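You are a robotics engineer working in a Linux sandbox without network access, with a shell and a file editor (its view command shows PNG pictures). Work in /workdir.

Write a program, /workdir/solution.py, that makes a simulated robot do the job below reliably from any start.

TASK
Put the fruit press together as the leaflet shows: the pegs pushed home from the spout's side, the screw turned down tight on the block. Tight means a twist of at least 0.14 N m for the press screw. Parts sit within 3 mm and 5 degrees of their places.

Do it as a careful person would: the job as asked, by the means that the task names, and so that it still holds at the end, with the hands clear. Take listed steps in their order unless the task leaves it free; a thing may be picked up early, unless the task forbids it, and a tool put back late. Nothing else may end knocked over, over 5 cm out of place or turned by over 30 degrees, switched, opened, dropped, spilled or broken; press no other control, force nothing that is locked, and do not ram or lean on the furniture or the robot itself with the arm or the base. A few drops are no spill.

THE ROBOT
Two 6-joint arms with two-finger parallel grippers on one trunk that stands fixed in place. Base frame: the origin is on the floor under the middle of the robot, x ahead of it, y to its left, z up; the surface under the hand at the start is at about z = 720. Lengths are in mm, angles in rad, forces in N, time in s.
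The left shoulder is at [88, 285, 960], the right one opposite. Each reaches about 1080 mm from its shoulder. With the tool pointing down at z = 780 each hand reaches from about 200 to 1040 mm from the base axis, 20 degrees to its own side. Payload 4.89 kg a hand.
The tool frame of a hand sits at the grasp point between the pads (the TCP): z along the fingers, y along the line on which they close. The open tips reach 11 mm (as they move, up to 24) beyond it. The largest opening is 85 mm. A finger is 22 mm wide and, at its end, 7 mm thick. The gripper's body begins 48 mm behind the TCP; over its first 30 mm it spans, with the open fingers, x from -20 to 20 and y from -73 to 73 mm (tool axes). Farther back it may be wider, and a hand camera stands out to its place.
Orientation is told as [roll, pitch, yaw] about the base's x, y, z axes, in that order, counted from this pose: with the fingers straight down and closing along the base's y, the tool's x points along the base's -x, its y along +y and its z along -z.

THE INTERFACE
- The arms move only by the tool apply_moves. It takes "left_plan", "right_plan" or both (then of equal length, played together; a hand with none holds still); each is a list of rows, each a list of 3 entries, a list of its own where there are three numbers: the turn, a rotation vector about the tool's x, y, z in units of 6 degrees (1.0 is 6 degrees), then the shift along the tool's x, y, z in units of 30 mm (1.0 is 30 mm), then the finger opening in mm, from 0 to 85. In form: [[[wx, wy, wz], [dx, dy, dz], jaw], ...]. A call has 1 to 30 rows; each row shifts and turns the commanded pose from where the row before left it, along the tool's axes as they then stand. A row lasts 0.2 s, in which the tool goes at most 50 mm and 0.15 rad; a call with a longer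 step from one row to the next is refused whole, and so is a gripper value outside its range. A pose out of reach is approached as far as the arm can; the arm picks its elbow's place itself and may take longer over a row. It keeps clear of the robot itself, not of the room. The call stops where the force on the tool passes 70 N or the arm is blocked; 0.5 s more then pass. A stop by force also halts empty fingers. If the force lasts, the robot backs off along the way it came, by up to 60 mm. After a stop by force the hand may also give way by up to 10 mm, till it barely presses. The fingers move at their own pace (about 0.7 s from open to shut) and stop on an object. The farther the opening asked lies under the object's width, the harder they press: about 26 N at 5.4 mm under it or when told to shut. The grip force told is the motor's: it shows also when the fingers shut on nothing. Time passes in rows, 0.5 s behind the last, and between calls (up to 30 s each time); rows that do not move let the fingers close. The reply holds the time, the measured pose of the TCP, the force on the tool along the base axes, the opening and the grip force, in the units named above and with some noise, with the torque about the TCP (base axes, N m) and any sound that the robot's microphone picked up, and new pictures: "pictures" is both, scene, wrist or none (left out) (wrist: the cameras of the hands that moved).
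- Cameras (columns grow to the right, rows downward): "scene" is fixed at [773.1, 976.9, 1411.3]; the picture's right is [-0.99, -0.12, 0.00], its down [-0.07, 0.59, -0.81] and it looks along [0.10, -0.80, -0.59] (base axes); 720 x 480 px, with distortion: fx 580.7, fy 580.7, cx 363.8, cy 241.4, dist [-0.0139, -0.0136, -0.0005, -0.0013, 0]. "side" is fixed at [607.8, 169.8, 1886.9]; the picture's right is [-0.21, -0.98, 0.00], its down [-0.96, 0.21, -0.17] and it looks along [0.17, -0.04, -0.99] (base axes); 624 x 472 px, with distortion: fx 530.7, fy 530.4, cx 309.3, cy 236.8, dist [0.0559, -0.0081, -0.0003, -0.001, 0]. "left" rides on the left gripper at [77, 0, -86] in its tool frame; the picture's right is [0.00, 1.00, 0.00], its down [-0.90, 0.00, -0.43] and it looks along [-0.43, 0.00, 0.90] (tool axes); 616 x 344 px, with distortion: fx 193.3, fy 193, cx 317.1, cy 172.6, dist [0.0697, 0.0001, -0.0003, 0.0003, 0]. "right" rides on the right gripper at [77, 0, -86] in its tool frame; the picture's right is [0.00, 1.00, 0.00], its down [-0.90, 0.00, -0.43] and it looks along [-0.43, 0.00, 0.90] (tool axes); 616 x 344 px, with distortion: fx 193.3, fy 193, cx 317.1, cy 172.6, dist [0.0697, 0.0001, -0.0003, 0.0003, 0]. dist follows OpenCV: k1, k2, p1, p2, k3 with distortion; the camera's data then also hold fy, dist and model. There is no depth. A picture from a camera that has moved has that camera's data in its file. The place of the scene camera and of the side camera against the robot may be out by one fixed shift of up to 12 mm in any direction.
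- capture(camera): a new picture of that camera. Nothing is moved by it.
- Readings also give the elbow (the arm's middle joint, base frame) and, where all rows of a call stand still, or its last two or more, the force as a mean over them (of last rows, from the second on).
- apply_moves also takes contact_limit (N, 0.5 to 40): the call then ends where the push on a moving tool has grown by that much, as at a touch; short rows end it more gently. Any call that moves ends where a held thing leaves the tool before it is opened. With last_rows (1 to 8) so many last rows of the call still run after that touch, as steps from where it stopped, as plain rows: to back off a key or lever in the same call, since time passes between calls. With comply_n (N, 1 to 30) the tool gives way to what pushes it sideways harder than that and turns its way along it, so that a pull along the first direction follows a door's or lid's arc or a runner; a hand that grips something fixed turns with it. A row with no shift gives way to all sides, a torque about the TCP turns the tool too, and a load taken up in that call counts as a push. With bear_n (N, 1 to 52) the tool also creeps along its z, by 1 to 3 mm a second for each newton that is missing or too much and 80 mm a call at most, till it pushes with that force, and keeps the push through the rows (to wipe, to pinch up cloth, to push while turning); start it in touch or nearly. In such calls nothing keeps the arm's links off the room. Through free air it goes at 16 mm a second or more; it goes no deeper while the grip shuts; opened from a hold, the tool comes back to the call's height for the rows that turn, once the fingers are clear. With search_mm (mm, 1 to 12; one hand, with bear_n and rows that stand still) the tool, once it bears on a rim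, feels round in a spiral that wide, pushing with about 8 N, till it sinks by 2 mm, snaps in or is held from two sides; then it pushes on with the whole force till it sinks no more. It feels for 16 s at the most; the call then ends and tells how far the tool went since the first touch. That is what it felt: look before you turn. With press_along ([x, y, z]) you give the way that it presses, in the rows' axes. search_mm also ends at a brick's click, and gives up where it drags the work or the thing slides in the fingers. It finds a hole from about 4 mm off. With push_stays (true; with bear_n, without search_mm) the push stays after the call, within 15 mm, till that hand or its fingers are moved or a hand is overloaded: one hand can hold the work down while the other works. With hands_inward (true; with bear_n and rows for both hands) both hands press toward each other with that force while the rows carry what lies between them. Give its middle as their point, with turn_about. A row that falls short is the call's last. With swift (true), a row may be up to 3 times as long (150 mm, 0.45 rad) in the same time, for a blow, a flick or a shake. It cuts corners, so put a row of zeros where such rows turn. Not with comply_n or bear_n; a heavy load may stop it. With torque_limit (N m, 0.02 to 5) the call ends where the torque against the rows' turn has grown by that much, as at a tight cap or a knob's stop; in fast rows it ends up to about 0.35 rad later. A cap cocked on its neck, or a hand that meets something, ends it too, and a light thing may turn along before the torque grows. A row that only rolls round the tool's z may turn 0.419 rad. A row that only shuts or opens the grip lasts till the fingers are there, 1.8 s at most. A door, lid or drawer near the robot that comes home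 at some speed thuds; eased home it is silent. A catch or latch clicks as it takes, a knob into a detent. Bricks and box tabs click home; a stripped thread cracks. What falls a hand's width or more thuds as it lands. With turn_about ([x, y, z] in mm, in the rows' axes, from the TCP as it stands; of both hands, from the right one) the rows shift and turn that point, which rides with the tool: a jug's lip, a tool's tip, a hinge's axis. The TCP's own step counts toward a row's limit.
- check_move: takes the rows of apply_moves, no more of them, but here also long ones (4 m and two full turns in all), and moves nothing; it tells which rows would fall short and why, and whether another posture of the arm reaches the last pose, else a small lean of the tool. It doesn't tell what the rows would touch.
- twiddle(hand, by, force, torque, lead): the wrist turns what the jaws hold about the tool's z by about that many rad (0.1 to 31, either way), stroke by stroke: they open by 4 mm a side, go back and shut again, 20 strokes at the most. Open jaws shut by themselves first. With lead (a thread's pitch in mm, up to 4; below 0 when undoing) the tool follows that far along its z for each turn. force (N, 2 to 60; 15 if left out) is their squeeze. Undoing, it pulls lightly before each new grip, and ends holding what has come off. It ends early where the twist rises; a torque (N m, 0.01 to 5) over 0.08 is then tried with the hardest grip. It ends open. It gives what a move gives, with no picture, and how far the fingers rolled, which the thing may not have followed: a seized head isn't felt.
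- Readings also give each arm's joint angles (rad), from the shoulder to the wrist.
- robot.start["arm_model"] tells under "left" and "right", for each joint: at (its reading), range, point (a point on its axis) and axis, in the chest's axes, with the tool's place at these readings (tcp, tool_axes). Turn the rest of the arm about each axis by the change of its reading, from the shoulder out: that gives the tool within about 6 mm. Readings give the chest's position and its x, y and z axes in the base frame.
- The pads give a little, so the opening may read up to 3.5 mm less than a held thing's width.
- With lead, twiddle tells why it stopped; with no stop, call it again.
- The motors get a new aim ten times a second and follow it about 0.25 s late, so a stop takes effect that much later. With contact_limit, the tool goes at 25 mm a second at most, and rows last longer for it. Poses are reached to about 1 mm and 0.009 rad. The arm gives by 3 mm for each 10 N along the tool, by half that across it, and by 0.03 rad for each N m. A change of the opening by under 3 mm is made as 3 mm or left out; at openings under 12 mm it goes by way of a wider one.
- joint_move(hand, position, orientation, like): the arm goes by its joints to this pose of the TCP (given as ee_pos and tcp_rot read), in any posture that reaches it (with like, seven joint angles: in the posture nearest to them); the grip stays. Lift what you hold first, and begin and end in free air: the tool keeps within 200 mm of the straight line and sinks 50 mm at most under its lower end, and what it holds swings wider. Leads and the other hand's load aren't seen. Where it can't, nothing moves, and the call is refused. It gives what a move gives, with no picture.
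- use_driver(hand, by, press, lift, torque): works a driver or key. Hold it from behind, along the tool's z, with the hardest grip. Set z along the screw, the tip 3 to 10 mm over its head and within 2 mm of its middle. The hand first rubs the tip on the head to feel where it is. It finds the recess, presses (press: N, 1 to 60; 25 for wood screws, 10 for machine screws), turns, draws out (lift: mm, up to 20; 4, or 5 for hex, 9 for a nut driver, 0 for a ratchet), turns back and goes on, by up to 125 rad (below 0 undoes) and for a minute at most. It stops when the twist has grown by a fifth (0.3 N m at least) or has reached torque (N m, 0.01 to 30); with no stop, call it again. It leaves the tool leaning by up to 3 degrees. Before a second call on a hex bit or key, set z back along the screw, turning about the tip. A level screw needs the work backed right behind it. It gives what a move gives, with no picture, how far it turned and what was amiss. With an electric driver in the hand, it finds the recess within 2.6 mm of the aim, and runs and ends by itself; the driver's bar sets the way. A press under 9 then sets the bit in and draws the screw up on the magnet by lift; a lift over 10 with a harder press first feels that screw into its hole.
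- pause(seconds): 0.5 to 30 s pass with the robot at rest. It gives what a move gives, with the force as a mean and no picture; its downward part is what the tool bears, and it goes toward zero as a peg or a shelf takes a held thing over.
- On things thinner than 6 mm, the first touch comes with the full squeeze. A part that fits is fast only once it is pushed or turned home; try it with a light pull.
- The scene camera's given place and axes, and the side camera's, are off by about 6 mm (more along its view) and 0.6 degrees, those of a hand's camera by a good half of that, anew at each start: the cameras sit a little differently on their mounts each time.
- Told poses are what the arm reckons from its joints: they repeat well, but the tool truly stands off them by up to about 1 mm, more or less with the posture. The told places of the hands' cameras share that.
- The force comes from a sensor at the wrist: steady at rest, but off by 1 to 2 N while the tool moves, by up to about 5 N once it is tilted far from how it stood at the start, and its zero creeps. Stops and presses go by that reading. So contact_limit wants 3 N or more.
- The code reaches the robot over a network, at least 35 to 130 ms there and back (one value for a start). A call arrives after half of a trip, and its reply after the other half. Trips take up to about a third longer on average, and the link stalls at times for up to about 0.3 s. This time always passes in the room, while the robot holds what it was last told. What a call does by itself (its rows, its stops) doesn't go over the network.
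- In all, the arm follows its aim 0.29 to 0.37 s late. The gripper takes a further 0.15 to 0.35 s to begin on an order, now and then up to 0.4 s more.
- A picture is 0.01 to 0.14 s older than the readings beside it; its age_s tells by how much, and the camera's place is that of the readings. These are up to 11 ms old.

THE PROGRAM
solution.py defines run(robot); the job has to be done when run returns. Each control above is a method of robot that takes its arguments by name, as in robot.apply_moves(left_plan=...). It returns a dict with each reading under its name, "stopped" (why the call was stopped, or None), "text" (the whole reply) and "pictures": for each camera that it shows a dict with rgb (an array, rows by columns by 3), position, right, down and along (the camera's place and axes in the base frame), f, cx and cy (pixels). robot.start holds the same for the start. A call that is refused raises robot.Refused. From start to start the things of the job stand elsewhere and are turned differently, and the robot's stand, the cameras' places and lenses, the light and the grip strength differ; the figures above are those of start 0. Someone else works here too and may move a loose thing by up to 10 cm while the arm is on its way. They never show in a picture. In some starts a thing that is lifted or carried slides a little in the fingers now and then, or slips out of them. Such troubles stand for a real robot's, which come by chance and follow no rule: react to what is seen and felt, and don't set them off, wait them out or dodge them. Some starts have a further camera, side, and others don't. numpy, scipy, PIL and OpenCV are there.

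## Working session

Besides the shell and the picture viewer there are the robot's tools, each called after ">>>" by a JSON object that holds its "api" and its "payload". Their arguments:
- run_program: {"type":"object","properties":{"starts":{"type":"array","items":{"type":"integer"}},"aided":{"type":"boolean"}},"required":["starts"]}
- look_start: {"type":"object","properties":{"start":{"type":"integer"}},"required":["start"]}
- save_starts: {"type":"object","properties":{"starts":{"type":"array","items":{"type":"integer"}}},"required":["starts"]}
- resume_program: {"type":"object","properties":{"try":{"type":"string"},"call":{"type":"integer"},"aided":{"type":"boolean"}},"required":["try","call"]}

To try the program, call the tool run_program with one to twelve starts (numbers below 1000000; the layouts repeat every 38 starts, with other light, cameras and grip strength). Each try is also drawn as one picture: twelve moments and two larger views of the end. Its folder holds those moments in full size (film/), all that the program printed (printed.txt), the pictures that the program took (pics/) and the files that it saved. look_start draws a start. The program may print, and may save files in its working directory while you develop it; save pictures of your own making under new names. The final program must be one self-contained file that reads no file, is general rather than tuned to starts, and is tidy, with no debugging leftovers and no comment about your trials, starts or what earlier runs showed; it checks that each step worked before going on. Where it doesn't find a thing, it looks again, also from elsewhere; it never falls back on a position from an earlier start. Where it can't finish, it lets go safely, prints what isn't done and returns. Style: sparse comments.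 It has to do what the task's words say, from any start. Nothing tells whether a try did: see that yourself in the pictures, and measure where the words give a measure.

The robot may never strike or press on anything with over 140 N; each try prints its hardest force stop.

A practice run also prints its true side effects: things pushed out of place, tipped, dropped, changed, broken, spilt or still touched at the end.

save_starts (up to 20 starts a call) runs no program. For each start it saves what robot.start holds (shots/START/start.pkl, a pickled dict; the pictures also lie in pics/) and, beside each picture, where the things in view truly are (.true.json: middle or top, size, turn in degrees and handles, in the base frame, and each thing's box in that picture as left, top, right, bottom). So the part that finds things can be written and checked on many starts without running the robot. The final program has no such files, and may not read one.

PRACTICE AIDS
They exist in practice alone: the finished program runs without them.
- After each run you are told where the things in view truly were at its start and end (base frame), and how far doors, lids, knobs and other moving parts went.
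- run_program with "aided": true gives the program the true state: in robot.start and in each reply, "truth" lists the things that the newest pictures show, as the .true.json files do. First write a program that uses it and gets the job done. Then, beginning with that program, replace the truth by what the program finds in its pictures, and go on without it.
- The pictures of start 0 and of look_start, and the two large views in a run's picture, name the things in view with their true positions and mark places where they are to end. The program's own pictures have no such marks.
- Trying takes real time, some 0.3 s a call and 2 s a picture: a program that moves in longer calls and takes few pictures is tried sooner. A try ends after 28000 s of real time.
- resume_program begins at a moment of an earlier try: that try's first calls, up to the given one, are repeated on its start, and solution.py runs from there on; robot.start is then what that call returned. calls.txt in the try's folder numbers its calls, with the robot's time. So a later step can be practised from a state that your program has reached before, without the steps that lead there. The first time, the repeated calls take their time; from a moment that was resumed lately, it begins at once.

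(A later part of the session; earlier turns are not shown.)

```bash
cd /workdir && cat src/d_vision.py
```

```text
# ---------------------------------------------------------------- seeing

COLOURS = np.array([(62, 108, 110), (165, 115, 65), (150, 42, 36), (160, 160, 170), (85, 55, 44), (35, 22, 12), (0, 0, 0)])
# The way in which the colour changes from one material to another; by hue where shade or shine may mislead.
CHANGE = unit(COLOURS[None] - COLOURS[:, None])
for one, others, way in ((TABLE, [WOOD, RED, BROWN], (1, -0.55, -0.45)), (BROWN, [WOOD], (0.35, 0.45, -0.8)),
                         (METAL, [WOOD, RED], (0.75, -0.1, -0.65))):
    CHANGE[one, others], CHANGE[others, one] = unit(way), -unit(way)
CELL = 3.0
GRID = np.stack(np.meshgrid(np.arange(300, 1350, CELL), np.arange(-800, 900, CELL), indexing="ij"), -1)

# Expected deviations of a pose: three shifts in mm, three turns in hundredths of a radian.
ON_TABLE = np.array([30, 30, 0, 0, 0, 30.0])
STANDING = np.array([3, 3, 0.15, 0, 0, 3.0])
HELD_FAST = np.array([0.4, 0.15, 0.4, 0.3, 0.6, 0.3])
SLID = np.array([1.2, 0.15, 6, 0.5, 6, 0.5])
SAGGED = np.array([1.5, 1.5, 6, 8, 6, 2.0])
MOUNT = np.array([4, 4, 4, 0.5, 0.5, 0.5])


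def bump(x):
    return frame(x[:3], turn(x[3:] / 100))


def lookup(table, P):
    index = np.round((P[..., :2] - GRID[0, 0]) / CELL).astype(int)
    return table[np.clip(index[..., 0], 0, GRID.shape[0] - 1), np.clip(index[..., 1], 0, GRID.shape[1] - 1)]


def pixels(image, uv):
    uv = uv.astype(np.float32)
    return cv2.remap(image, uv[..., 0], uv[..., 1], cv2.INTER_LINEAR, borderMode=cv2.BORDER_REPLICATE)


@functools.lru_cache(None)
def template(kind, rest):
    """A part's footprint by the millimetre, with a ring of opposite weight round it."""
    shape = SHAPES[kind]
    span = np.arange(-int(shape.radius) - 20, int(shape.radius) + 21.0)
    inside = np.zeros((len(span),) * 2, bool)
    for height in (shape.level, 24, 40):
        P = np.stack(np.meshgrid(span, span, [height], indexing="ij"), -1)[:, :, 0]
        inside |= shape.distance(apply(inv(shape.rests[rest]), P)) < 0.8
    outside = ndimage.distance_transform_edt(~inside)
    ring = (outside > 3) & (outside < 15)
    return cv2.blur((inside / inside.sum() - ring / ring.sum()).astype(np.float32), (3, 3))


def camera_pose(picture):
    u, _, vt = np.linalg.svd(np.array([picture["right"], picture["down"], picture["along"]], float).T)
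    return frame(picture["position"], u @ vt)


class View:
    """A picture from a hand's camera, with both grippers masked out."""

    def __init__(self, picture, arm, other):
        self.arm, self.told = arm, camera_pose(picture)
        self.tool = self.told @ inv(arm.mount)
        self.f = np.array([picture["f"], picture.get("fy", picture["f"])], float)
        self.c = np.array([picture["cx"], picture["cy"]], float)
        self.dist = np.array(picture.get("dist", np.zeros(5)), float)
        self.image = cv2.GaussianBlur(np.asarray(picture["rgb"], np.float32), (0, 0), 0.6)
        self.update()
        hidden = np.zeros(self.image.shape[:2], np.uint8)
        for hull in hand_hulls(arm.width):
            ahead = np.maximum(apply(self.back @ self.tool, hull), (-np.inf, -np.inf, 11))
            cv2.fillConvexPoly(hidden, cv2.convexHull(np.round(self.project(apply(self.pose, ahead))).astype(np.int32)), 1)
        for *centre, r in other.balls(other.pose, other.width):
            C = apply(inv(self.pose), centre)
            if C[2] > 0.4 * norm(C) and C[2] > r + 10:
                size = (r + 4) * self.f[0] * norm(C) / C[2] ** 2
                cv2.circle(hidden, np.round(self.project(np.array(centre))).astype(int).tolist(), int(size), 1, -1)
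        hidden[[0, -1]] = hidden[:, [0, -1]] = 1
        self.room = cv2.distanceTransform(1 - hidden, cv2.DIST_L2, 3)

    def update(self):
        self.pose = self.told @ bump(self.arm.correction)
        self.eye, self.back = self.pose[:3, 3], inv(self.pose)

    def project(self, P):
        C = apply(self.back, P)
        depth = np.maximum(C[..., 2], 1e-2)
        x, y = C[..., 0] / depth, C[..., 1] / depth
        r2 = np.minimum(x * x + y * y, 6)
        k1, k2, p1, p2, k3 = self.dist
        g = 1 + r2 * (k1 + r2 * (k2 + r2 * k3))
        uv = np.stack([x * g + 2 * p1 * x * y + p2 * (r2 + 2 * x * x), y * g + p1 * (r2 + 2 * y * y) + 2 * p2 * x * y], -1)
        return np.where(C[..., 2:] > 10, np.clip(uv * self.f + self.c, -5e3, 5e3), -5e3)

    def shows(self, uv, margin):
        rows, columns = self.room.shape
        index = np.round(uv).astype(int)
        return self.room[np.clip(index[..., 1], 0, rows - 1), np.clip(index[..., 0], 0, columns - 1)] > margin

    def rays(self, uv):
        K = np.array([[self.f[0], 0, self.c[0]], [0, self.f[1], self.c[1]], [0, 0, 1]])
        xy = cv2.undistortPoints(uv.reshape(-1, 1, 2), K, self.dist).reshape(-1, 2)
        return unit(np.c_[xy, np.ones(len(xy))]) @ self.pose[:3, :3].T

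    def bare(self):
        """How much each pixel looks like the blue-green table top."""
        r, g, b = np.moveaxis(self.image + 4, 2, 0)
        return np.clip(0.5 - (np.log(r / np.minimum(g, b * 1.15)) + 0.2) / 0.2, 0, 1)


def nearest(views, spot, count=4):
    return sorted(views, key=lambda v: norm(v.eye - spot) + 1e3 * (not v.shows(v.project(spot), 12)))[:count]


class World:
    """What is known of the table and of the parts on it."""

    def __init__(self):
        self.parts = [Part(kind) for kind in KIT]
        self.z = 720.0
        self.ground = np.ones(GRID.shape[:2], bool)
        self.inland = self.fixture_gap = np.full(GRID.shape[:2], 1e3)

    def known(self):
        return [p for p in self.parts if p.pose is not None]

    def cast(self, eye, rays):
        """Depth, material and face that each ray meets first."""
        depth, face = np.full(len(rays), np.inf), np.full(len(rays), -1)
        ground = eye + rays * ((self.z - eye[2]) / np.minimum(rays[:, 2], -1e-3))[:, None]
        stuff = np.where(lookup(self.ground, ground), TABLE, OTHER)
        for n, part in enumerate(self.known()):
            to = part.middle() - eye
            near = np.flatnonzero(to @ to - (rays @ to) ** 2 < part.shape.radius ** 2)
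            if not len(near):
                continue
            o, d = apply(inv(part.pose), eye), rays[near] @ part.pose[:3, :3]
            for m, solid in enumerate(part.shape.solids):
                t, side = solid.hit(o, d)
                first = t < depth[near]
                k = near[first]
                depth[k], stuff[k], face[k] = t[first], solid.stuff, (n * 20 + m) * 10 + side[first]
        return depth, stuff, face

    def outline(self, view, part):
        """The part's edges that the view should show, with the change of colour expected across each."""
        distance = norm(part.middle() - view.eye)
        if distance > 520:
            return None
        eye, step = apply(inv(part.pose), view.eye), np.clip(distance / 65, 1.6, 6)
        edges = [(p, d, np.full(len(p), i)) for i, s in enumerate(part.shape.solids) if s.traced
                 for p, d in s.edges(eye, step)]
        P, D, solid = (np.concatenate(column) for column in zip(*edges))
        uv = view.project(apply(part.pose, P))
        along = view.project(apply(part.pose, P + 0.5 * D)) - uv
        keep = view.shows(uv, 3.5) & (norm(along, axis=1) * norm(P - eye, axis=1) > 0.12 * view.f[0])
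        if keep.sum() < 6:
            return None
        P, solid, uv, normal = P[keep], solid[keep], uv[keep], unit(along[keep])[:, ::-1] * (1, -1)
        to = apply(part.pose, P) - view.eye
        beside = view.rays(np.vstack([uv + normal * s for s in (-2, -0.15, 0.15, 2)]))
        depth, stuff, face = (a.reshape(5, -1) for a in self.cast(view.eye, np.vstack([unit(to), beside])))
        a, b = stuff[2], stuff[3]
        keep = (depth[0] > norm(to, axis=1) - 1) & (face[2] != face[3]) & (stuff[1] == a) & (stuff[4] == b)
        vague = (a == b) | (a == OTHER) | (b == OTHER)
        return [column[keep] for column in (P, normal, CHANGE[a, b], vague, solid)] if keep.sum() >= 6 else None

    @staticmethod
    def measure(view, part, outline, reach):
        """Offsets in pixels from the outline to the nearest fitting edges, and their contrasts."""
        P, normal, change, vague, _ = outline
        uv = view.project(apply(part.pose, P))
        s = np.arange(-reach - 1, reach + 1.01, 0.5)
        line = uv[:, None] + normal[:, None] * s[None, :, None]
        along = (normal[:, ::-1] * (1, -1))[:, None]
        profile = sum(pixels(view.image, line + along * q) for q in (-1.2, 0, 1.2)) / 3
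        slope, s = profile[:, 2:] - profile[:, :-2], s[1:-1]
        e = np.where(vague[:, None], norm(slope, axis=2), np.einsum("nsc,nc->ns", slope, change))
        e = e * view.shows(line[:, 1:-1], 2) * 100 / np.maximum(profile.mean((1, 2)), 45)[:, None]
        peak = (e[:, 1:-1] >= e[:, :-2]) & (e[:, 1:-1] > e[:, 2:])
        j = np.argmax(e[:, 1:-1] * peak * np.exp(-0.5 * (s[1:-1] / reach) ** 2), 1)
        i = np.arange(len(j))
        before, top, after = e[i, j], e[i, j + 1], e[i, j + 2]
        offset = s[j + 1] + 0.25 * np.clip((before - after) / np.minimum(before - 2 * top + after, -1e-6), -1, 1)
        return offset, top * peak[i, j]

    def quality(self, views, part, tolerance=1.2):
        """The share of the part's clear edges that the views confirm, and the weight of that evidence."""
        seen, found = np.zeros((2, len(part.shape.solids)))
        for view in views:
            outline = self.outline(view, part)
            if outline is not None:
                offset, contrast = self.measure(view, part, outline, 3)
                clear, solid = ~outline[3], outline[4]
                np.add.at(seen, solid, clear)
                np.add.at(found, solid, clear & (np.abs(offset) < tolerance) & (contrast > 4))
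        weight = np.sqrt(seen)
        return (weight * found / np.maximum(seen, 1)).sum() / max(weight.sum(), 1e-6), weight.sum()

    def prefers(self, view, part, new, old):
        """By how much the view favours the new pose, judged by the edges that differ between the two."""
        gain = count = 0
        for part.pose in (new, old):
            outline = self.outline(view, part)
            if outline is not None:
                moved = view.project(apply(new, outline[0])) - view.project(apply(old, outline[0]))
                telling = np.abs((moved * outline[1]).sum(1)) > 1.3
                count += telling.sum()
                for part.pose, sign in ((new, 1), (old, -1)):
                    offset, contrast = self.measure(view, part, outline, 3)
                    gain += sign * (np.clip(contrast / 10, 0, 1) * np.exp(-offset ** 2))[telling].sum()
        return gain / (count + 30)

    def fit(self, views, freedom, reaches=(9, 7, 5, 3, 2, 1.5), calibrate=False):
        """Moves parts, with what they carry, until their edges lie on those of the views.

        freedom maps each part to the deviations to expect.
        """
        parts = list(freedom)
        members = [(n, p) for n, part in enumerate(parts) for p in self.parts if part in (p, p.carrier)]
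        arms = list({v.arm: 0 for v in views}) if calibrate else []
        spread = np.concatenate([*freedom.values(), *[MOUNT] * len(arms), [5 * calibrate]])
        total, outlines = np.zeros(len(spread)), {}
        pivots = [p.pivot() for p in parts]
        for number, reach in enumerate(reaches):
            H, g = np.zeros((len(spread), len(spread))), np.zeros(len(spread))
            for view, (n, part) in itertools.product(views, members):
                if number % 2 == 0:
                    outlines[view, part] = self.outline(view, part)
                outline = outlines[view, part]
                if outline is None:
                    continue
                offset, contrast = self.measure(view, part, outline, reach)
                W = apply(part.pose, outline[0])
                uv = view.project(W)
                G = np.stack([((view.project(W + 0.1 * e) - uv) * outline[1]).sum(1) * 10 for e in np.eye(3)], 1)
                J = np.zeros((len(W), len(spread)))
                movers = [(n, pivots[n], 1)] + ([(len(parts) + arms.index(view.arm), view.pose, -1)] if arms else [])
                for k, F, sign in movers:
                    J[:, 6 * k:6 * k + 6] = sign * np.c_[G @ F[:3, :3], np.cross(W - F[:3, 3], G) @ F[:3, :3] / 100]
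                J[:, -1] = G[:, 2]
                w = np.clip(contrast / 12, 0, 1) * (contrast > 3.5) * np.where(outline[3], 0.35, 1)
                w = w * (np.abs(G).max(1) < 20) / (1 + (offset / max(0.3 * reach, 0.5)) ** 2)
                H += J.T @ (J * w[:, None])
                g += J.T @ (w * offset)
            step = spread * np.linalg.solve(H * np.outer(spread, spread) + np.eye(len(spread)),
                                            spread * g - total / np.maximum(spread, 1e-9))
            total += step
            self.z += step[-1]
            for n, part in enumerate(parts):
                part.pose = shifted(pivots[n] @ bump(step[6 * n:6 * n + 6]) @ inv(pivots[n]) @ part.pose, Z * step[-1])
            for n, arm in enumerate(arms, len(parts)):
                arm.correction = arm.correction + step[6 * n:6 * n + 6]
            for view in views:
                view.update()

    def rival(self, view, part, starts, freedom):
        """The best of the fits from these starts, and by how much the view prefers it to the present pose."""
        present, fits = part.pose, []
        for part.pose in starts:
            self.fit([view], {part: freedom}, (7, 5, 4, 3, 2, 2, 1.5))
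            pose = part.pose
            fits.append((pose, self.prefers(view, part, pose, present)))
        part.pose = present
        return max(fits, key=lambda entry: entry[1])

    def occupancy(self, views, height):
        """For each cell, how far the views agree that something is there at this height; 1 where unseen."""
        P = np.dstack([GRID, np.full(GRID.shape[:2], self.z + height)])
        bare, weight = np.zeros((2, *GRID.shape[:2]))
        for view in views:
            uv = view.project(P)
            w = view.shows(uv, 4) * (200 / norm(P - view.eye, axis=2)) ** 3
            bare += w * pixels(view.bare(), uv)
            weight += w
        return np.where(weight > 0.01, 1 - np.clip(bare / np.maximum(weight, 1e-9) * 1.8, 0, 1), 1).astype(np.float32)

    def footprint(self, part, margin):
        covered = np.zeros(GRID.shape[:2], bool)
        near = norm(GRID - part.middle()[:2], axis=2) < part.shape.radius + margin
        for height in (part.shape.level, 24, 40):
            covered[near] |= part.distance(np.c_[GRID[near], np.full(near.sum(), self.z + height)]) < margin
        return covered

    def map_table(self, views):
        labels, count = ndimage.label(ndimage.binary_opening(self.occupancy(views, 0) < 0.3, iterations=2))
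        if not count:
            raise Trouble("no table is in view")
        top = np.argwhere(labels == 1 + np.argmax(np.bincount(labels.ravel())[1:]))
        table = np.zeros(GRID.shape[:2], np.uint8)
        cv2.fillConvexPoly(table, cv2.convexHull(top[:, ::-1].astype(np.int32)), 1)
        self.ground, self.inland = table > 0, ndimage.distance_transform_edt(table) * CELL

    def map_fixtures(self, views):
        """Whatever stands on the table and is no part, such as the leaflet, is kept clear of."""
        rest = (self.occupancy(views, 4) > 0.5) & (self.inland > 0)
        for part in self.known():
            rest &= ~self.footprint(part, 30)
        rest = ndimage.binary_opening(rest, iterations=12)
        self.ground = (self.inland > 0) & ~ndimage.binary_dilation(rest, iterations=3)
        if rest.any():
            self.fixture_gap = ndimage.distance_transform_edt(~rest) * CELL

    def guesses(self, part, occupied, count=8):
        """The poses on the table at which the part's footprint matches best."""
        shape, found = part.shape, []
        skip = 2 if shape.radius > 100 else 1
        occupied = cv2.blur(occupied, (2 * skip - 1,) * 2)[::skip, ::skip]
        half = int((shape.radius + 18) / (CELL * skip))
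        for number, rest in enumerate(shape.rests):
            best, best_yaw = np.full(occupied.shape, -1.0), np.zeros(occupied.shape)
            plan = template(part.kind, number)
            for yaw in np.arange(0, shape.yaws + 1e-6, 8 / shape.radius):
                M = turn(Z * yaw)[:2, :2] * CELL * skip
                M = np.c_[M, len(plan) // 2 - M @ (half, half)]
                kernel = cv2.warpAffine(plan, M, (2 * half + 1,) * 2, flags=cv2.WARP_INVERSE_MAP | cv2.INTER_LINEAR)
                score = cv2.filter2D(occupied, -1, kernel * (CELL * skip) ** 2, borderType=cv2.BORDER_CONSTANT)
                best_yaw[score > best] = yaw
                best = np.maximum(best, score)
            for i, j in np.argwhere((best == ndimage.maximum_filter(best, 13)) & (best > 0.25)):
                found.append((best[i, j], flat(*GRID[i * skip, j * skip], self.z, best_yaw[i, j]), rest))
        found.sort(key=lambda entry: -entry[0])
        turns = (0, np.pi) if shape.yaws > np.pi else (0,)
        return [[place @ spin(Z, t) @ rest for t in turns] for _, place, rest in found[:count]]

    def rested(self, part):
        """The pose in which the part comes to lie when it is let go just over the table."""
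        shape = part.shape
        axis = {"peg": X, "screw": Z}.get(part.kind)
        if axis is not None:
            rest = shape.rests[0]
            yaw = heading(part.pose[:3, :3] @ axis) - heading(rest[:3, :3] @ axis)
        else:
            rest = max((r @ spin(Z, t) for r in shape.rests for t in (0, np.pi)), key=lambda r: r[2, :3] @ part.pose[2, :3])
            yaw = heading((part.pose[:3, :3] @ rest[:3, :3].T)[:, 0])
        pose = flat(0, 0, self.z, yaw) @ rest
        return shifted(pose, (part.middle() - part.middle(pose)) * (1, 1, 0))

    def freedom(self, part):
        tilts = np.array([0, 0, 1, 2, 2, 0]) * (part.kind == "screw")
        return ON_TABLE * (1, 1, 1, 1, 1, part.shape.yaws > 0) + tilts

    def detect(self, views, parts, tolerance=1.2):
        """Looks for these parts, of unknown place, on the table."""
        maps, inner = {}, (self.inland > 12) & self.ground
        hidden = ndimage.maximum_filter(self.occupancy(views, 0) * inner, 7) * self.ground
        for part in parts:
            level = part.shape.level
            if level not in maps:
                maps[level] = np.minimum(self.occupancy(views, level), hidden)
            occupied = maps[level].copy()
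            for other in self.known():
                occupied[self.footprint(other, 7)] = 0
            best = (0.66 if part.kind == "peg" else 0.55, None)
            for variants in self.guesses(part, occupied):
                near, fits = nearest(views, part.middle(variants[0])), []
                for part.pose in variants:
                    self.fit(near, {part: self.freedom(part)})
                    fits.append((*self.quality(near, part, tolerance), part.pose))
                score, weight, pose = max(fits, key=lambda entry: (entry[0] - 0.4) * entry[1])
                if score > best[0] and weight > 7:
                    best = (score, pose)
                if best[0] > 0.72:
                    break
            part.pose = best[1]
            log("detect", part.kind, round(best[0], 2))
```

```bash
cd /workdir && cat src/e_motion.py src/f_look.py
```

```text
# ---------------------------------------------------------------- moving

def pointing(yaw, lean=0.0):
    """The tool's axes: straight down with the camera behind, leant ahead, then turned by yaw."""
    return turn(Z * yaw) @ turn(-Y * lean) @ DOWN


class Rig:
    """The two arms in the world that they see."""

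    def __init__(self, robot):
        self.robot, self.world = robot, World()
        self.left, self.right = self.arms = [Arm(robot, name) for name in HANDS]
        for arm in self.arms:
            arm.mount = inv(arm.pose) @ camera_pose(robot.start["pictures"][arm.name])

    def other(self, arm):
        return self.right if arm is self.left else self.left

    def note(self, reply):
        for arm in self.arms:
            arm.read(reply)
        return reply

    def play(self, plans, **options):
        """Runs {arm: poses} together. Returns why the call stopped early, if it did."""
        for first in range(0, max(map(len, plans.values())), 30):
            chunks = {arm: poses[first:first + 30] for arm, poses in plans.items()}
            rows = {arm.name + "_plan": arm.rows(chunk, arm.jaw) for arm, chunk in chunks.items()}
            reply = self.note(self.robot.apply_moves(pictures="none", **rows, **options))
            stopped = reply["stopped"] or ("out of reach" if "out of reach" in reply["text"] else None)
            for arm, chunk in chunks.items():
                arm.aim = arm.pose if stopped else chunk[-1]
            if stopped:
                log("   stop:", stopped[:110])
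                if "left the tool" in stopped:
                    self.rest(1.0)
                return stopped
        return None

    def check_grip(self, arm):
        part = arm.held
        if part and arm.width < max(arm.held_width - 11, 1.5):
            log("  slip at", arm.pose[:3, 3], arm.held_from[:3, 3])
            arm.held = None
            part.hand_over(None, None)
            raise Trouble(f"the {part.kind} slipped out of the {arm.name} hand")

    def line(self, arm, goal, step=30.0, **options):
        stopped = self.play({arm: straight(arm.aim, goal, step)}, **options)
        self.check_grip(arm)
        return stopped

    def move(self, arm, goal, step=30.0):
        """A straight move through free air."""
        if self.line(arm, goal, step) and gap(arm.pose, goal)[0] > 3:
            raise Trouble(f"the {arm.name} arm was stopped on its way")

    def settle(self, arm, goal):
        """Like move, and takes out what error is left."""
        self.move(arm, goal)
        for _ in range(3):
            d, a = gap(arm.pose, goal)
            if d < 0.35 and a < rad(0.3):
                break
            arm.aim = arm.pose
            self.move(arm, goal)
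        arm.aim = arm.pose

    def rest(self, seconds=0.5):
        self.note(self.robot.pause(seconds=seconds))

    def set_jaw(self, arm, opening):
        arm.jaw = float(np.clip(opening, 0, 85))
        self.play({arm: [arm.aim]})

    def see(self, arm):
        view = View(self.robot.capture(camera=arm.name)["pictures"][arm.name], arm, self.other(arm))
        arm.pose = view.tool
        return view

    def clearance(self, arm, poses, opening, load=None, ignore=(), alone=False):
        """For each pose, the room between the arm with its load and everything else."""
        balls = np.array([arm.balls(T, opening) for T in poses])
        if load:
            points = np.array([apply(T @ load.local, load.shape.points) for T in poses])
            balls = np.concatenate([balls, np.dstack([points, np.zeros(points.shape[:2])])], 1)
        P, r, world = balls[..., :3], balls[..., 3], self.world
        room = P[..., 2] - world.z - r + 8 * (r == 0)
        room = np.minimum(room, np.maximum(lookup(world.fixture_gap, P), P[..., 2] - world.z - 280) - r)
        for part in world.known():
            if part not in ignore and not (load and load in (part, part.carrier)):
                room = np.minimum(room, part.distance(P) - r)
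        if not alone:
            other = self.other(arm)
            theirs = other.balls(other.pose, other.width)
            theirs = theirs[theirs[:, 3] > 10]
            apart = cdist(P.reshape(-1, 3), theirs[:, :3]) - theirs[:, 3]
            room = np.minimum(room, apart.min(1).reshape(r.shape) - r - 20)
        return room.min(1)

    def raised(self, arm, T, height):
        """The pose at this height, drawn toward the shoulder as far as the reach demands."""
        inward = unit((arm.origin - T[:3, 3]) * (1, 1, 0))
        for back in range(0, 300, 12):
            up = shifted(T, Z * max(height - T[2, 3], 0) + inward * back)
            if arm.solve(up)[1] > 6:
                return up
        return T

    def leg(self, arm, A, B, way):
        """Dense poses from A to B, along a straight line, the long way round or by the joints."""
        if way == "joints":
            a, b = arm.solve(A)[0], arm.solve(B)[0]
            n = 2 + int(max(np.abs(b - a) * (45, 45, 35, 16, 16, 16)))
            return [arm.chain(a + (b - a) * s)[0] for s in np.linspace(0, 1, n)[1:]]
        w = rotvec(B[:3, :3] @ A[:3, :3].T)
        if way == "round" and norm(w) > 1:
            w = w - unit(w) * 2 * np.pi
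        n = 2 + int(max(gap(A, B)[0] / 18, norm(w) / 0.06))
        return [frame(A[:3, 3] * (1 - s) + B[:3, 3] * s, turn(w * s) @ A[:3, :3]) for s in np.linspace(0, 1, n)[1:]]

    def detours(self, arm, start, goal):
        """Corners of ways to the goal, the plainest first: up and over, nearer the shoulder, wider round the press."""
        yield [start, goal]
        top, base = max(start[2, 3], goal[2, 3]), self.world.parts[0].pose
        for wide, back, lift in itertools.product((0, 60, 130), (0, 130, 260), (0, 40, 80, 130, 190, 260)):
            rings = [[start, goal]]
            if wide and base is not None:
                rings.append([shifted(T, unit((T - base)[:3, 3] * (1, 1, 0)) * wide + Z * 10) for T in rings[-1]])
            rings.append([self.raised(arm, T, top + lift) for T in rings[-1]])
            if back:
                rings.append([shifted(T, unit((arm.origin - T[:3, 3]) * (1, 1, 0)) * back) for T in rings[-1]])
            yield [ring[0] for ring in rings] + [ring[1] for ring in rings[::-1]]

    def low_ways(self, arm, start, goal):
        """Corners of ways that take the load low over the table to a spot beside the goal."""
        heights = [apply(T @ arm.held.local, arm.held.shape.points)[:, 2].min() - self.world.z for T in (start, goal)]
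        for out, side, low, over in itertools.product((100, 160, 240), ROUND[::2], (45, 72, 115), (0, 30, 70)):
            beside = shifted(goal, turn(Z * side) @ X * out)
            yield [start, shifted(start, Z * max(low - heights[0], 0)), shifted(beside, Z * (low - heights[1])),
                   shifted(beside, Z * over), shifted(goal, Z * over), goal]

    def peril(self, load, corners):
        """Grows with the length of a way, the height of the load on it and its nearness to the table's edge."""
        total = 0
        for A, B in zip(corners, corners[1:]):
            P = np.linspace(load.middle(A @ load.local), load.middle(B @ load.local), 9)
            harm = (P[:, 2] - self.world.z + 30) * (1 + 150 / (lookup(self.world.inland, P) + 10))
            total += harm.mean() * np.dot(gap(A, B), (1, 150))
        return total

    def route(self, arm, goal, opening):
        """The legs of the first way that has room enough, or else of the roomiest."""
        start, load, checked = arm.aim, arm.held, {}
        ends = self.clearance(arm, [start, goal], opening, load)
        least_slack = min(2, arm.slack(start) - 1, arm.slack(goal) - 1)

        def check(A, B):
            for way in ("line", "round" if load and load.kind in ("base", "basket") else "joints"):
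                poses = self.leg(arm, A, B, way)
                q = np.array([arm.solve(T)[0] for T in [A] + poses])
                if np.abs(np.diff(q, axis=0)).max() < 0.3 and min(map(arm.slack, poses)) > least_slack:
                    away = np.array([[np.dot(gap(T, end), (1, 150)) for end in (start, goal)] for T in poses[::-2]])
                    room = self.clearance(arm, poses[::-2], opening, load)
                    if room.min() > min(4, ends.min() - 3):
                        return (room - np.minimum(22, (ends - 2 + 0.15 * away).min(1))).min(), poses
                    break
            return -np.inf, None

        ways, best = self.detours(arm, start, goal), (-np.inf, None)
        if load:
            ways = sorted([*ways, *self.low_ways(arm, start, goal)], key=functools.partial(self.peril, load))
        for corners in ways:
            spare, legs = np.inf, []
            for A, B in zip(corners, corners[1:]):
                if spare > best[0] and not np.allclose(A, B):
                    key = A.tobytes() + B.tobytes()
                    if key not in checked:
                        checked[key] = check(A, B)
                    spare = min(spare, checked[key][0])
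                    legs.append(checked[key][1])
            if spare >= 0:
                return legs
            best = max(best, (spare, legs), key=lambda entry: entry[0])
        if best[1] is None:
            raise Trouble(f"the {arm.name} arm has no free way")
        return best[1]

    def travel(self, arm, goal, jaw=None):
        """Goes to the goal round whatever is in the way."""
        arm.aim = arm.pose
        if jaw is not None:
            arm.jaw = jaw
        step, twist = (24, 0.09) if arm.held else (44, 0.14)
        poses, last = [], arm.aim
        for leg in self.route(arm, goal, max(arm.width, arm.jaw)):
            poses += thinned(last, leg, step, twist) + [leg[-1]]
            last = leg[-1]
        stopped = self.play({arm: poses or [goal]})
        self.check_grip(arm)
        if stopped and gap(arm.pose, goal)[0] > 3:
            raise Trouble(f"the {arm.name} arm was stopped on its way")

    def park(self, arm):
        home = frame((450, arm.side * 560, self.world.z + 290), pointing(0))
        if gap(arm.pose, home)[0] > 20:
            self.travel(arm, home)


# ---------------------------------------------------------------- finding the parts

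# x, y (for the left arm), height over the table, yaw and lean in degrees.
STATIONS = np.array([(620, 520, 200, 0, -15), (830, 520, 180, -80, -5), (840, 330, 170, 0, 15), (640, 280, 170, 85, 5),
                     (630, 90, 190, 0, -15), (810, 130, 170, -75, 22), (820, 60, 170, 45, 15)])
DETOURS = np.array([(0, 0, 0, 0, 0), (40, 70, -15, 35, 5), (-50, -60, 20, -35, 10)])


class Watcher(Rig):
    def __init__(self, robot):
        super().__init__(robot)
        self.base = self.world.parts[0]
        self.tours = 0

    def loose(self):
        return [p for p in self.world.known() if p is not self.base and not p.carrier]

    def tour(self):
        views, stations = [], STATIONS + DETOURS[self.tours % len(DETOURS)]
        self.tours += 1
        for arm in self.arms:
            self.park(self.other(arm))
            for x, y, height, yaw, lean in stations:
                for extra in (0, 60, 120, 180):
                    T = frame((x, y * arm.side, self.world.z + height), pointing(rad(yaw) * arm.side, rad(lean)))
                    T = self.raised(arm, T, T[2, 3] + extra)
                    if arm.slack(T) > 3 and self.clearance(arm, [T], 40)[0] > 25:
                        self.travel(arm, T, 40)
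                        views.append(self.see(arm))
                        break
        return views

    def first_look(self, views):
        """Finds all parts; a rough first pass serves to learn how the cameras sit on their mounts."""
        world = self.world
        for tolerance, reaches in ((2.6, (7, 6, 5, 4, 3, 3, 2, 2)), (1.2, (3, 2, 2, 1.5))):
            for part in world.parts:
                part.pose = None
            world.map_table(views)
            world.detect(views, [p for p in world.parts if tolerance < 2 or p.kind != "screw"], tolerance)
            if world.known():
                world.fit(views, {p: world.freedom(p) for p in world.known()}, reaches, calibrate=True)
        world.detect(views, [p for p in world.parts if p.pose is None])
        world.map_fixtures(views)

    def still_there(self, views, part):
        """Refines the place of a part that stands on the table, and tells whether the views confirm it."""
        before = part.pose
        self.world.fit(views, {part: self.world.freedom(part)})
        score, weight = self.world.quality(views, part)
        log("  confirm", part.kind, *gap(before, part.pose), score, weight)
        if score < 0.45:
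            part.pose = before
        return score >= 0.45

    def look_again(self, views):
        world, site = self.world, self.base.pose
        for part in [p for p in world.known() if not p.carrier]:
            if not self.still_there(nearest(views, part.middle(), 6 if part is self.base else 4), part):
                part.pose = None
        world.detect(views, [p for p in world.parts if p.pose is None and not p.carrier])
        if self.base.pose is None and any(p.step for p in world.parts):
            self.base.pose = site

    def take_stock(self):
        views = []
        for _ in DETOURS:
            views += self.tour()
            if self.world.known():
                self.look_again(views)
            else:
                self.first_look(views)
            if all(p.pose is not None for p in self.world.parts if p.kind != "stand"):
                return
```

```bash
cd /workdir && cat src/g_plan.py src/h_hands.py
```

```text
# ---------------------------------------------------------------- planning grips and places

Grip = collections.namedtuple("Grip", "tool width opening cost")
Plan = collections.namedtuple("Plan", "score arm grip goal")
# Poses in which a part may end, the shift from which it gets there, and an extra cost for each grip.
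Seat = collections.namedtuple("Seat", "goals entry wish")
APPROACH, LIFT = 45, 45


def pinches(kind, up):
    """Where to pinch a part: point, closing axis, width, depth of the pads, leans and a cost."""
    leans = (0, -15, 15, -30, 30, -45, 45, -58, 58)
    if kind == "post":
        closing, width = (X, 26) if abs(up[0]) < 0.7 else (Y, 35)
        for z in (114, 98, 130, 75, 155):
            yield (0, 0, z), closing, width, 14, leans, abs(z - 114) / 6
    elif kind == "beam":
        for x in (0, -15, 15, -35, 35, -65, 65):
            yield (x, 0, 16), Y, 48, 12, leans, abs(x) / 2
    elif kind == "peg":
        yield (-17, 0, 0), unit(np.cross(up, X)), 17, 7, leans + (-22, 22), 0
    elif kind == "screw":
        yield (0, 0, KNOB), unit(np.cross(up, Z)), 56, 12, leans, 0
        for z in (78, 62):
            yield (0, 0, z), unit(np.cross(up, Z)), 12, 7, leans, 20
        for lean in leans:
            yield (0, 0, KNOB), Z, 16, 11 * abs(np.sin(rad(lean))) - 13 * np.cos(rad(lean)), [lean], 20
    else:
        for a in ROUND:
            radial = np.array([np.cos(a), np.sin(a), 0])
            if kind == "block" and a < np.pi:
                yield (0, 0, 34), radial, 34, 12, leans, 0
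            elif kind == "basket":
                yield radial * 38.5 + Z * 71, radial, 7, 12, leans, 0
            elif kind == "base" and angle_between(radial, Y) > rad(25):
                yield radial * 51.7 + Z * 80, radial, 4, 10, leans, 0


def grips(part, pose, table):
    """Tool poses in the part's frame for taking it where it lies."""
    up = pose[2, :3]
    for point, closing, width, depth, leans, cost in pinches(part.kind, up):
        height = apply(pose, point)[2] - table
        for lean, across in itertools.product(rad(leans), (closing, -closing)):
            along = unit(np.cross(across, up))
            approach = np.sin(lean) * along - np.cos(lean) * np.cross(along, across)
            corner = 11 * abs(np.sin(lean))
            sink = min((depth - corner) / np.cos(lean), (height - 1.8 - corner) / np.cos(lean))
            axes = np.array([np.cross(across, approach), across, approach]).T
            tool = frame(point + approach * (sink - tip_reach(width)), axes)
            yield Grip(tool, width, width + 18, cost + 12 * lean ** 2)


def spot_on_table(pose):
    return Seat([pose], Z * 25, None)


def backed(T, distance):
    return T @ frame((0, 0, -distance))


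class Planner(Watcher):
    def __init__(self, robot):
        super().__init__(robot)
        self.failed = []

    def merit(self, arm, poses, opening, part):
        """How comfortable a set of tool poses is; None if one is out of reach or touches something."""
        slack = min(map(arm.slack, poses))
        if slack < 4:
            return None
        room = self.clearance(arm, poses, opening, ignore=[part], alone=True).min()
        across = max(-arm.side * poses[0][1, 3] - 100, 0)
        return None if room < 2.5 else min(slack, 30) / 3 + min(room, 14) - across / 30

    def plan(self, part, seat, pose=None):
        """The best arm, grip and goal (its number) for taking the part to the seat, or None."""
        pose = part.pose if pose is None else pose
        picks = []
        for grip in grips(part, pose, self.world.z):
            cost, T = grip.cost + (seat.wish(grip) if seat.wish else 0), pose @ grip.tool
            balls = hand_balls(grip.opening)
            balls = balls[balls[:, 3] > 0]
            if cost == np.inf or (part.shape.distance(apply(grip.tool, balls[:, :3])) - balls[:, 3]).min() < 1.5:
                continue
            for arm in self.arms:
                for less in (0, 10):
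                    merit = self.merit(arm, [T, backed(T, APPROACH), shifted(T, Z * LIFT)], grip.opening - less, part)
                    if merit is not None:
                        merit -= 8 * sum(a is arm and np.less(gap(T, F), (12, 0.2)).all() for a, F in self.failed)
                        picks.append((merit - cost - less, arm, grip._replace(opening=grip.opening - less)))
                        break
        picks.sort(key=lambda pick: -pick[0])
        best = None
        for number, (score, arm, grip) in enumerate(picks):
            if best and (score + 24 < best.score or number > 60):
                break
            start = arm.solve(pose @ grip.tool)[0]
            for index, goal in enumerate(seat.goals):
                T = goal @ grip.tool
                effort = np.abs(arm.solve(T)[0] - start)[3:].sum()
                if best and score + 24 - effort < best.score:
                    continue
                merit = self.merit(arm, [T, shifted(T, seat.entry), backed(T, 35)], grip.opening - 6, part)
                if merit is not None and (not best or score + merit - effort > best.score):
                    best = Plan(score + merit - effort, arm, grip, index)
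        return best

    def free_spots(self, part, keep_out):
        """Poses on the table with room for the part and the fingers, the handiest first."""
        world = self.world
        taken = (world.inland == 0) | keep_out | (world.fixture_gap < 30)
        for other in world.known():
            if other is not part:
                taken |= world.footprint(other, 6)
        room = ndimage.distance_transform_edt(~taken) * CELL
        cells = GRID[::8, ::8].reshape(-1, 2)
        cells = cells[(lookup(room, cells) > 25) & (norm(cells, axis=1) < 1010)]
        here, lying = part.middle(), world.rested(part)
        lying = shifted(lying, -here * (1, 1, 0))
        spots = []
        for yaw in ROUND[::2] if part.shape.yaws else (0,):
            outline = apply(spin(Z, yaw) @ lying, part.shape.points)[:, :2]
            gaps = lookup(room, cells[:, None] + outline).min(1)
            for cell, width in zip(cells[gaps > 16], gaps[gaps > 16]):
                cost = norm(cell - here[:2]) + 30 * abs(wrap(yaw)) + 7 * max(36 - width, 0) + 2 * max(norm(cell) - 850, 0)
                spots.append((cost, cell, yaw))
        offered = []
        for _, cell, yaw in sorted(spots, key=lambda spot: spot[0]):
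            if len(offered) < 40 and all(norm(cell - c) > 70 or abs(wrap(yaw - y)) > 0.9 for c, y in offered):
                offered.append((cell, yaw))
                yield flat(*cell, 0, yaw) @ lying


# ---------------------------------------------------------------- taking and putting

class Handler(Planner):
    def __init__(self, robot):
        super().__init__(robot)
        self.ceiling = np.full(GRID.shape[:2], 300.0)

    def confirm(self, arm, part):
        if not self.still_there([self.see(arm)], part):
            raise Trouble(f"the {part.kind} is not where it was")

    def feel(self, arm, goal, force, step=2.0):
        """Goes toward the goal until something is touched; returns the way that is left."""
        arm.aim = arm.pose
        self.line(arm, goal, step, contact_limit=force)
        arm.aim = arm.pose
        return gap(arm.pose, goal)[0]

    def pinch(self, arm, part, grip):
        """Goes the last bit to the part and shuts the fingers on it."""
        goal = part.pose @ grip.tool
        if self.feel(arm, backed(goal, 6), 8, 5) > 4 or self.feel(arm, goal, 6) > 3:
            self.move(arm, backed(goal, APPROACH))
            raise Trouble(f"the fingers met something above the {part.kind}")
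        self.set_jaw(arm, 0)
        log("  closed", arm.width, arm.force, inv(goal)[:3] @ arm.pose[:, 3])
        if not max(grip.width - 8, 1.5) < arm.width < grip.width + 6:
            self.set_jaw(arm, grip.opening)
            self.move(arm, backed(goal, APPROACH))
            raise Trouble(f"the {part.kind} was not caught")
        offset = apply(inv(goal), arm.pose[:3, 3]) * (1, 0, 1)
        part.hand_over(arm, arm.pose @ inv(grip.tool @ frame(offset)))
        arm.held, arm.held_width, arm.held_grip = part, arm.width, part.local

    def draw_out(self, arm):
        """Draws the held part along the table if something overhangs it."""
        def room(shifts):
            return self.clearance(arm, [shifted(arm.pose, d) for d in shifts], arm.width, arm.held).min()

        least = min(room([0 * Z]) - 2, 1)
        if room(np.linspace(0, Z * LIFT, 12)) < least:
            for pull in (turn(Z * side) @ (length, 0, 1.5) for length in (20, 40, 65) for side in ROUND):
                if room([*np.linspace(0, pull, 8), *np.linspace(pull, pull + Z * LIFT, 12)]) > least:
                    log("  draw out", pull)
                    return self.move(arm, shifted(arm.pose, pull), 5)

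    def take(self, part, plan, lift=LIFT):
        arm, grip = plan.arm, plan.grip
        log("take", part.kind, arm.name, plan.score, np.degrees(arm.solve(part.pose @ grip.tool)[0]))
        self.park(self.other(arm))
        self.failed.append((arm, part.pose @ grip.tool))
        for _ in range(3):
            before = part.pose @ grip.tool
            self.travel(arm, backed(before, APPROACH), grip.opening)
            self.confirm(arm, part)
            if np.less(gap(before, part.pose @ grip.tool), (4, 0.07)).all():
                break
        arm.held_from = part.pose
        self.pinch(arm, part, grip)
        self.failed.pop()
        if lift == LIFT:
            self.draw_out(arm)
        self.move(arm, shifted(arm.pose, Z * lift), 12)
        log("  lifted", arm.width, arm.force, arm.torque)
        self.look_at_load(arm)

    def look_at_load(self, arm, proof=0.25):
        """Measures how the part sits in the fingers; it is taken to have slid only if that fits clearly better."""
        part, view = arm.held, self.see(arm)
        part.local = arm.held_grip
        fast, pivot = part.pose, part.pivot()
        self.world.fit([view], {part: HELD_FAST}, (3, 2, 2, 1.5))
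        slides, freedom = [frame(Z * sunk, turn(Y * tilt)) for sunk, tilt in ((0, 0), (8, 0), (2, -0.1), (2, 0.1))], SLID
        if part is self.base:
            slides, freedom = slides + [spin(X, tilt) for tilt in (-0.18, -0.09, 0.09, 0.18)], SAGGED
        slid, gain = self.world.rival(view, part, [pivot @ T @ inv(pivot) @ fast for T in slides], freedom)
        if gain > proof:
            part.pose = slid
            arm.held_grip = part.local
        log("  in hand", part.kind, (part.middle() - part.middle(fast)) @ arm.pose[:3, :3],
            np.degrees(rotvec(part.pose[:3, :3] @ fast[:3, :3].T) @ arm.pose[:3, :3]), gain,
            (part.middle(slid) - part.middle(fast)) @ arm.pose[:3, :3])
        return view

    def let_go(self, arm):
        arm.held.hand_over(None, arm.held.pose)
        arm.held, arm.aim = None, arm.pose
        self.set_jaw(arm, arm.width + 12)
        self.move(arm, backed(arm.pose, 35), 15)

    def put_down(self, arm, pose):
        part = arm.held
        self.travel(arm, shifted(pose, Z * 20) @ inv(part.local))
        self.look_at_load(arm)
        self.settle(arm, shifted(pose, Z * 14) @ inv(part.local))
        for _ in range(2):
            left = self.feel(arm, shifted(pose, Z * -6) @ inv(part.local), 8 if part is self.base else 4, 1.5)
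            if left < 9:
                break
        log("  down", left, arm.force)
        self.let_go(arm)
        part.pose = self.world.rested(part)
        self.confirm(arm, part)

    def move_aside(self, part, usable):
        """Puts the part on a free spot of the table from which usable(pose) holds, if there is one."""
        if not self.plan(part, spot_on_table(shifted(part.pose, Z * 5))):
            return False
        top = apply(part.pose, part.shape.points)[:, 2].max() - self.world.z
        for pose in self.free_spots(part, self.ceiling < top + 5):
            plan = usable(pose) and self.plan(part, spot_on_table(pose))
            if plan:
                log("aside", part.kind, part.middle(), part.middle(pose))
                self.take(part, plan)
                self.put_down(plan.arm, pose)
                return True
        return False

    def make_room(self, part):
        """Moves the nearest thing that may be moved away from the part."""
        points = apply(part.pose, part.shape.points)
        others = [(p.distance(points).min(), p) for p in self.loose() if p is not part and p.kind != "stand"]
        for distance, other in sorted(others, key=lambda entry: entry[0]):
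            if distance < 70 and self.move_aside(other, lambda T: part.distance(apply(T, other.shape.points)).min() > 70):
                return True
        return False

    def fetch(self, parts, seat, lift=LIFT):
        """Takes one of the parts in a grip that suits the seat, if need be by way of a handier spot."""
        for _ in range(4):
            plans = [(plan, part) for part in parts for plan in [self.plan(part, seat)] if plan]
            if plans:
                plan, part = max(plans, key=lambda entry: entry[0].score)
                self.take(part, plan, lift)
                return plan
            if not any(self.move_aside(part, functools.partial(self.plan, part, seat)) for part in parts):
                if not any(map(self.make_room, parts)):
                    break
        raise Trouble(f"there is no way to take the {parts[0].kind}")
```

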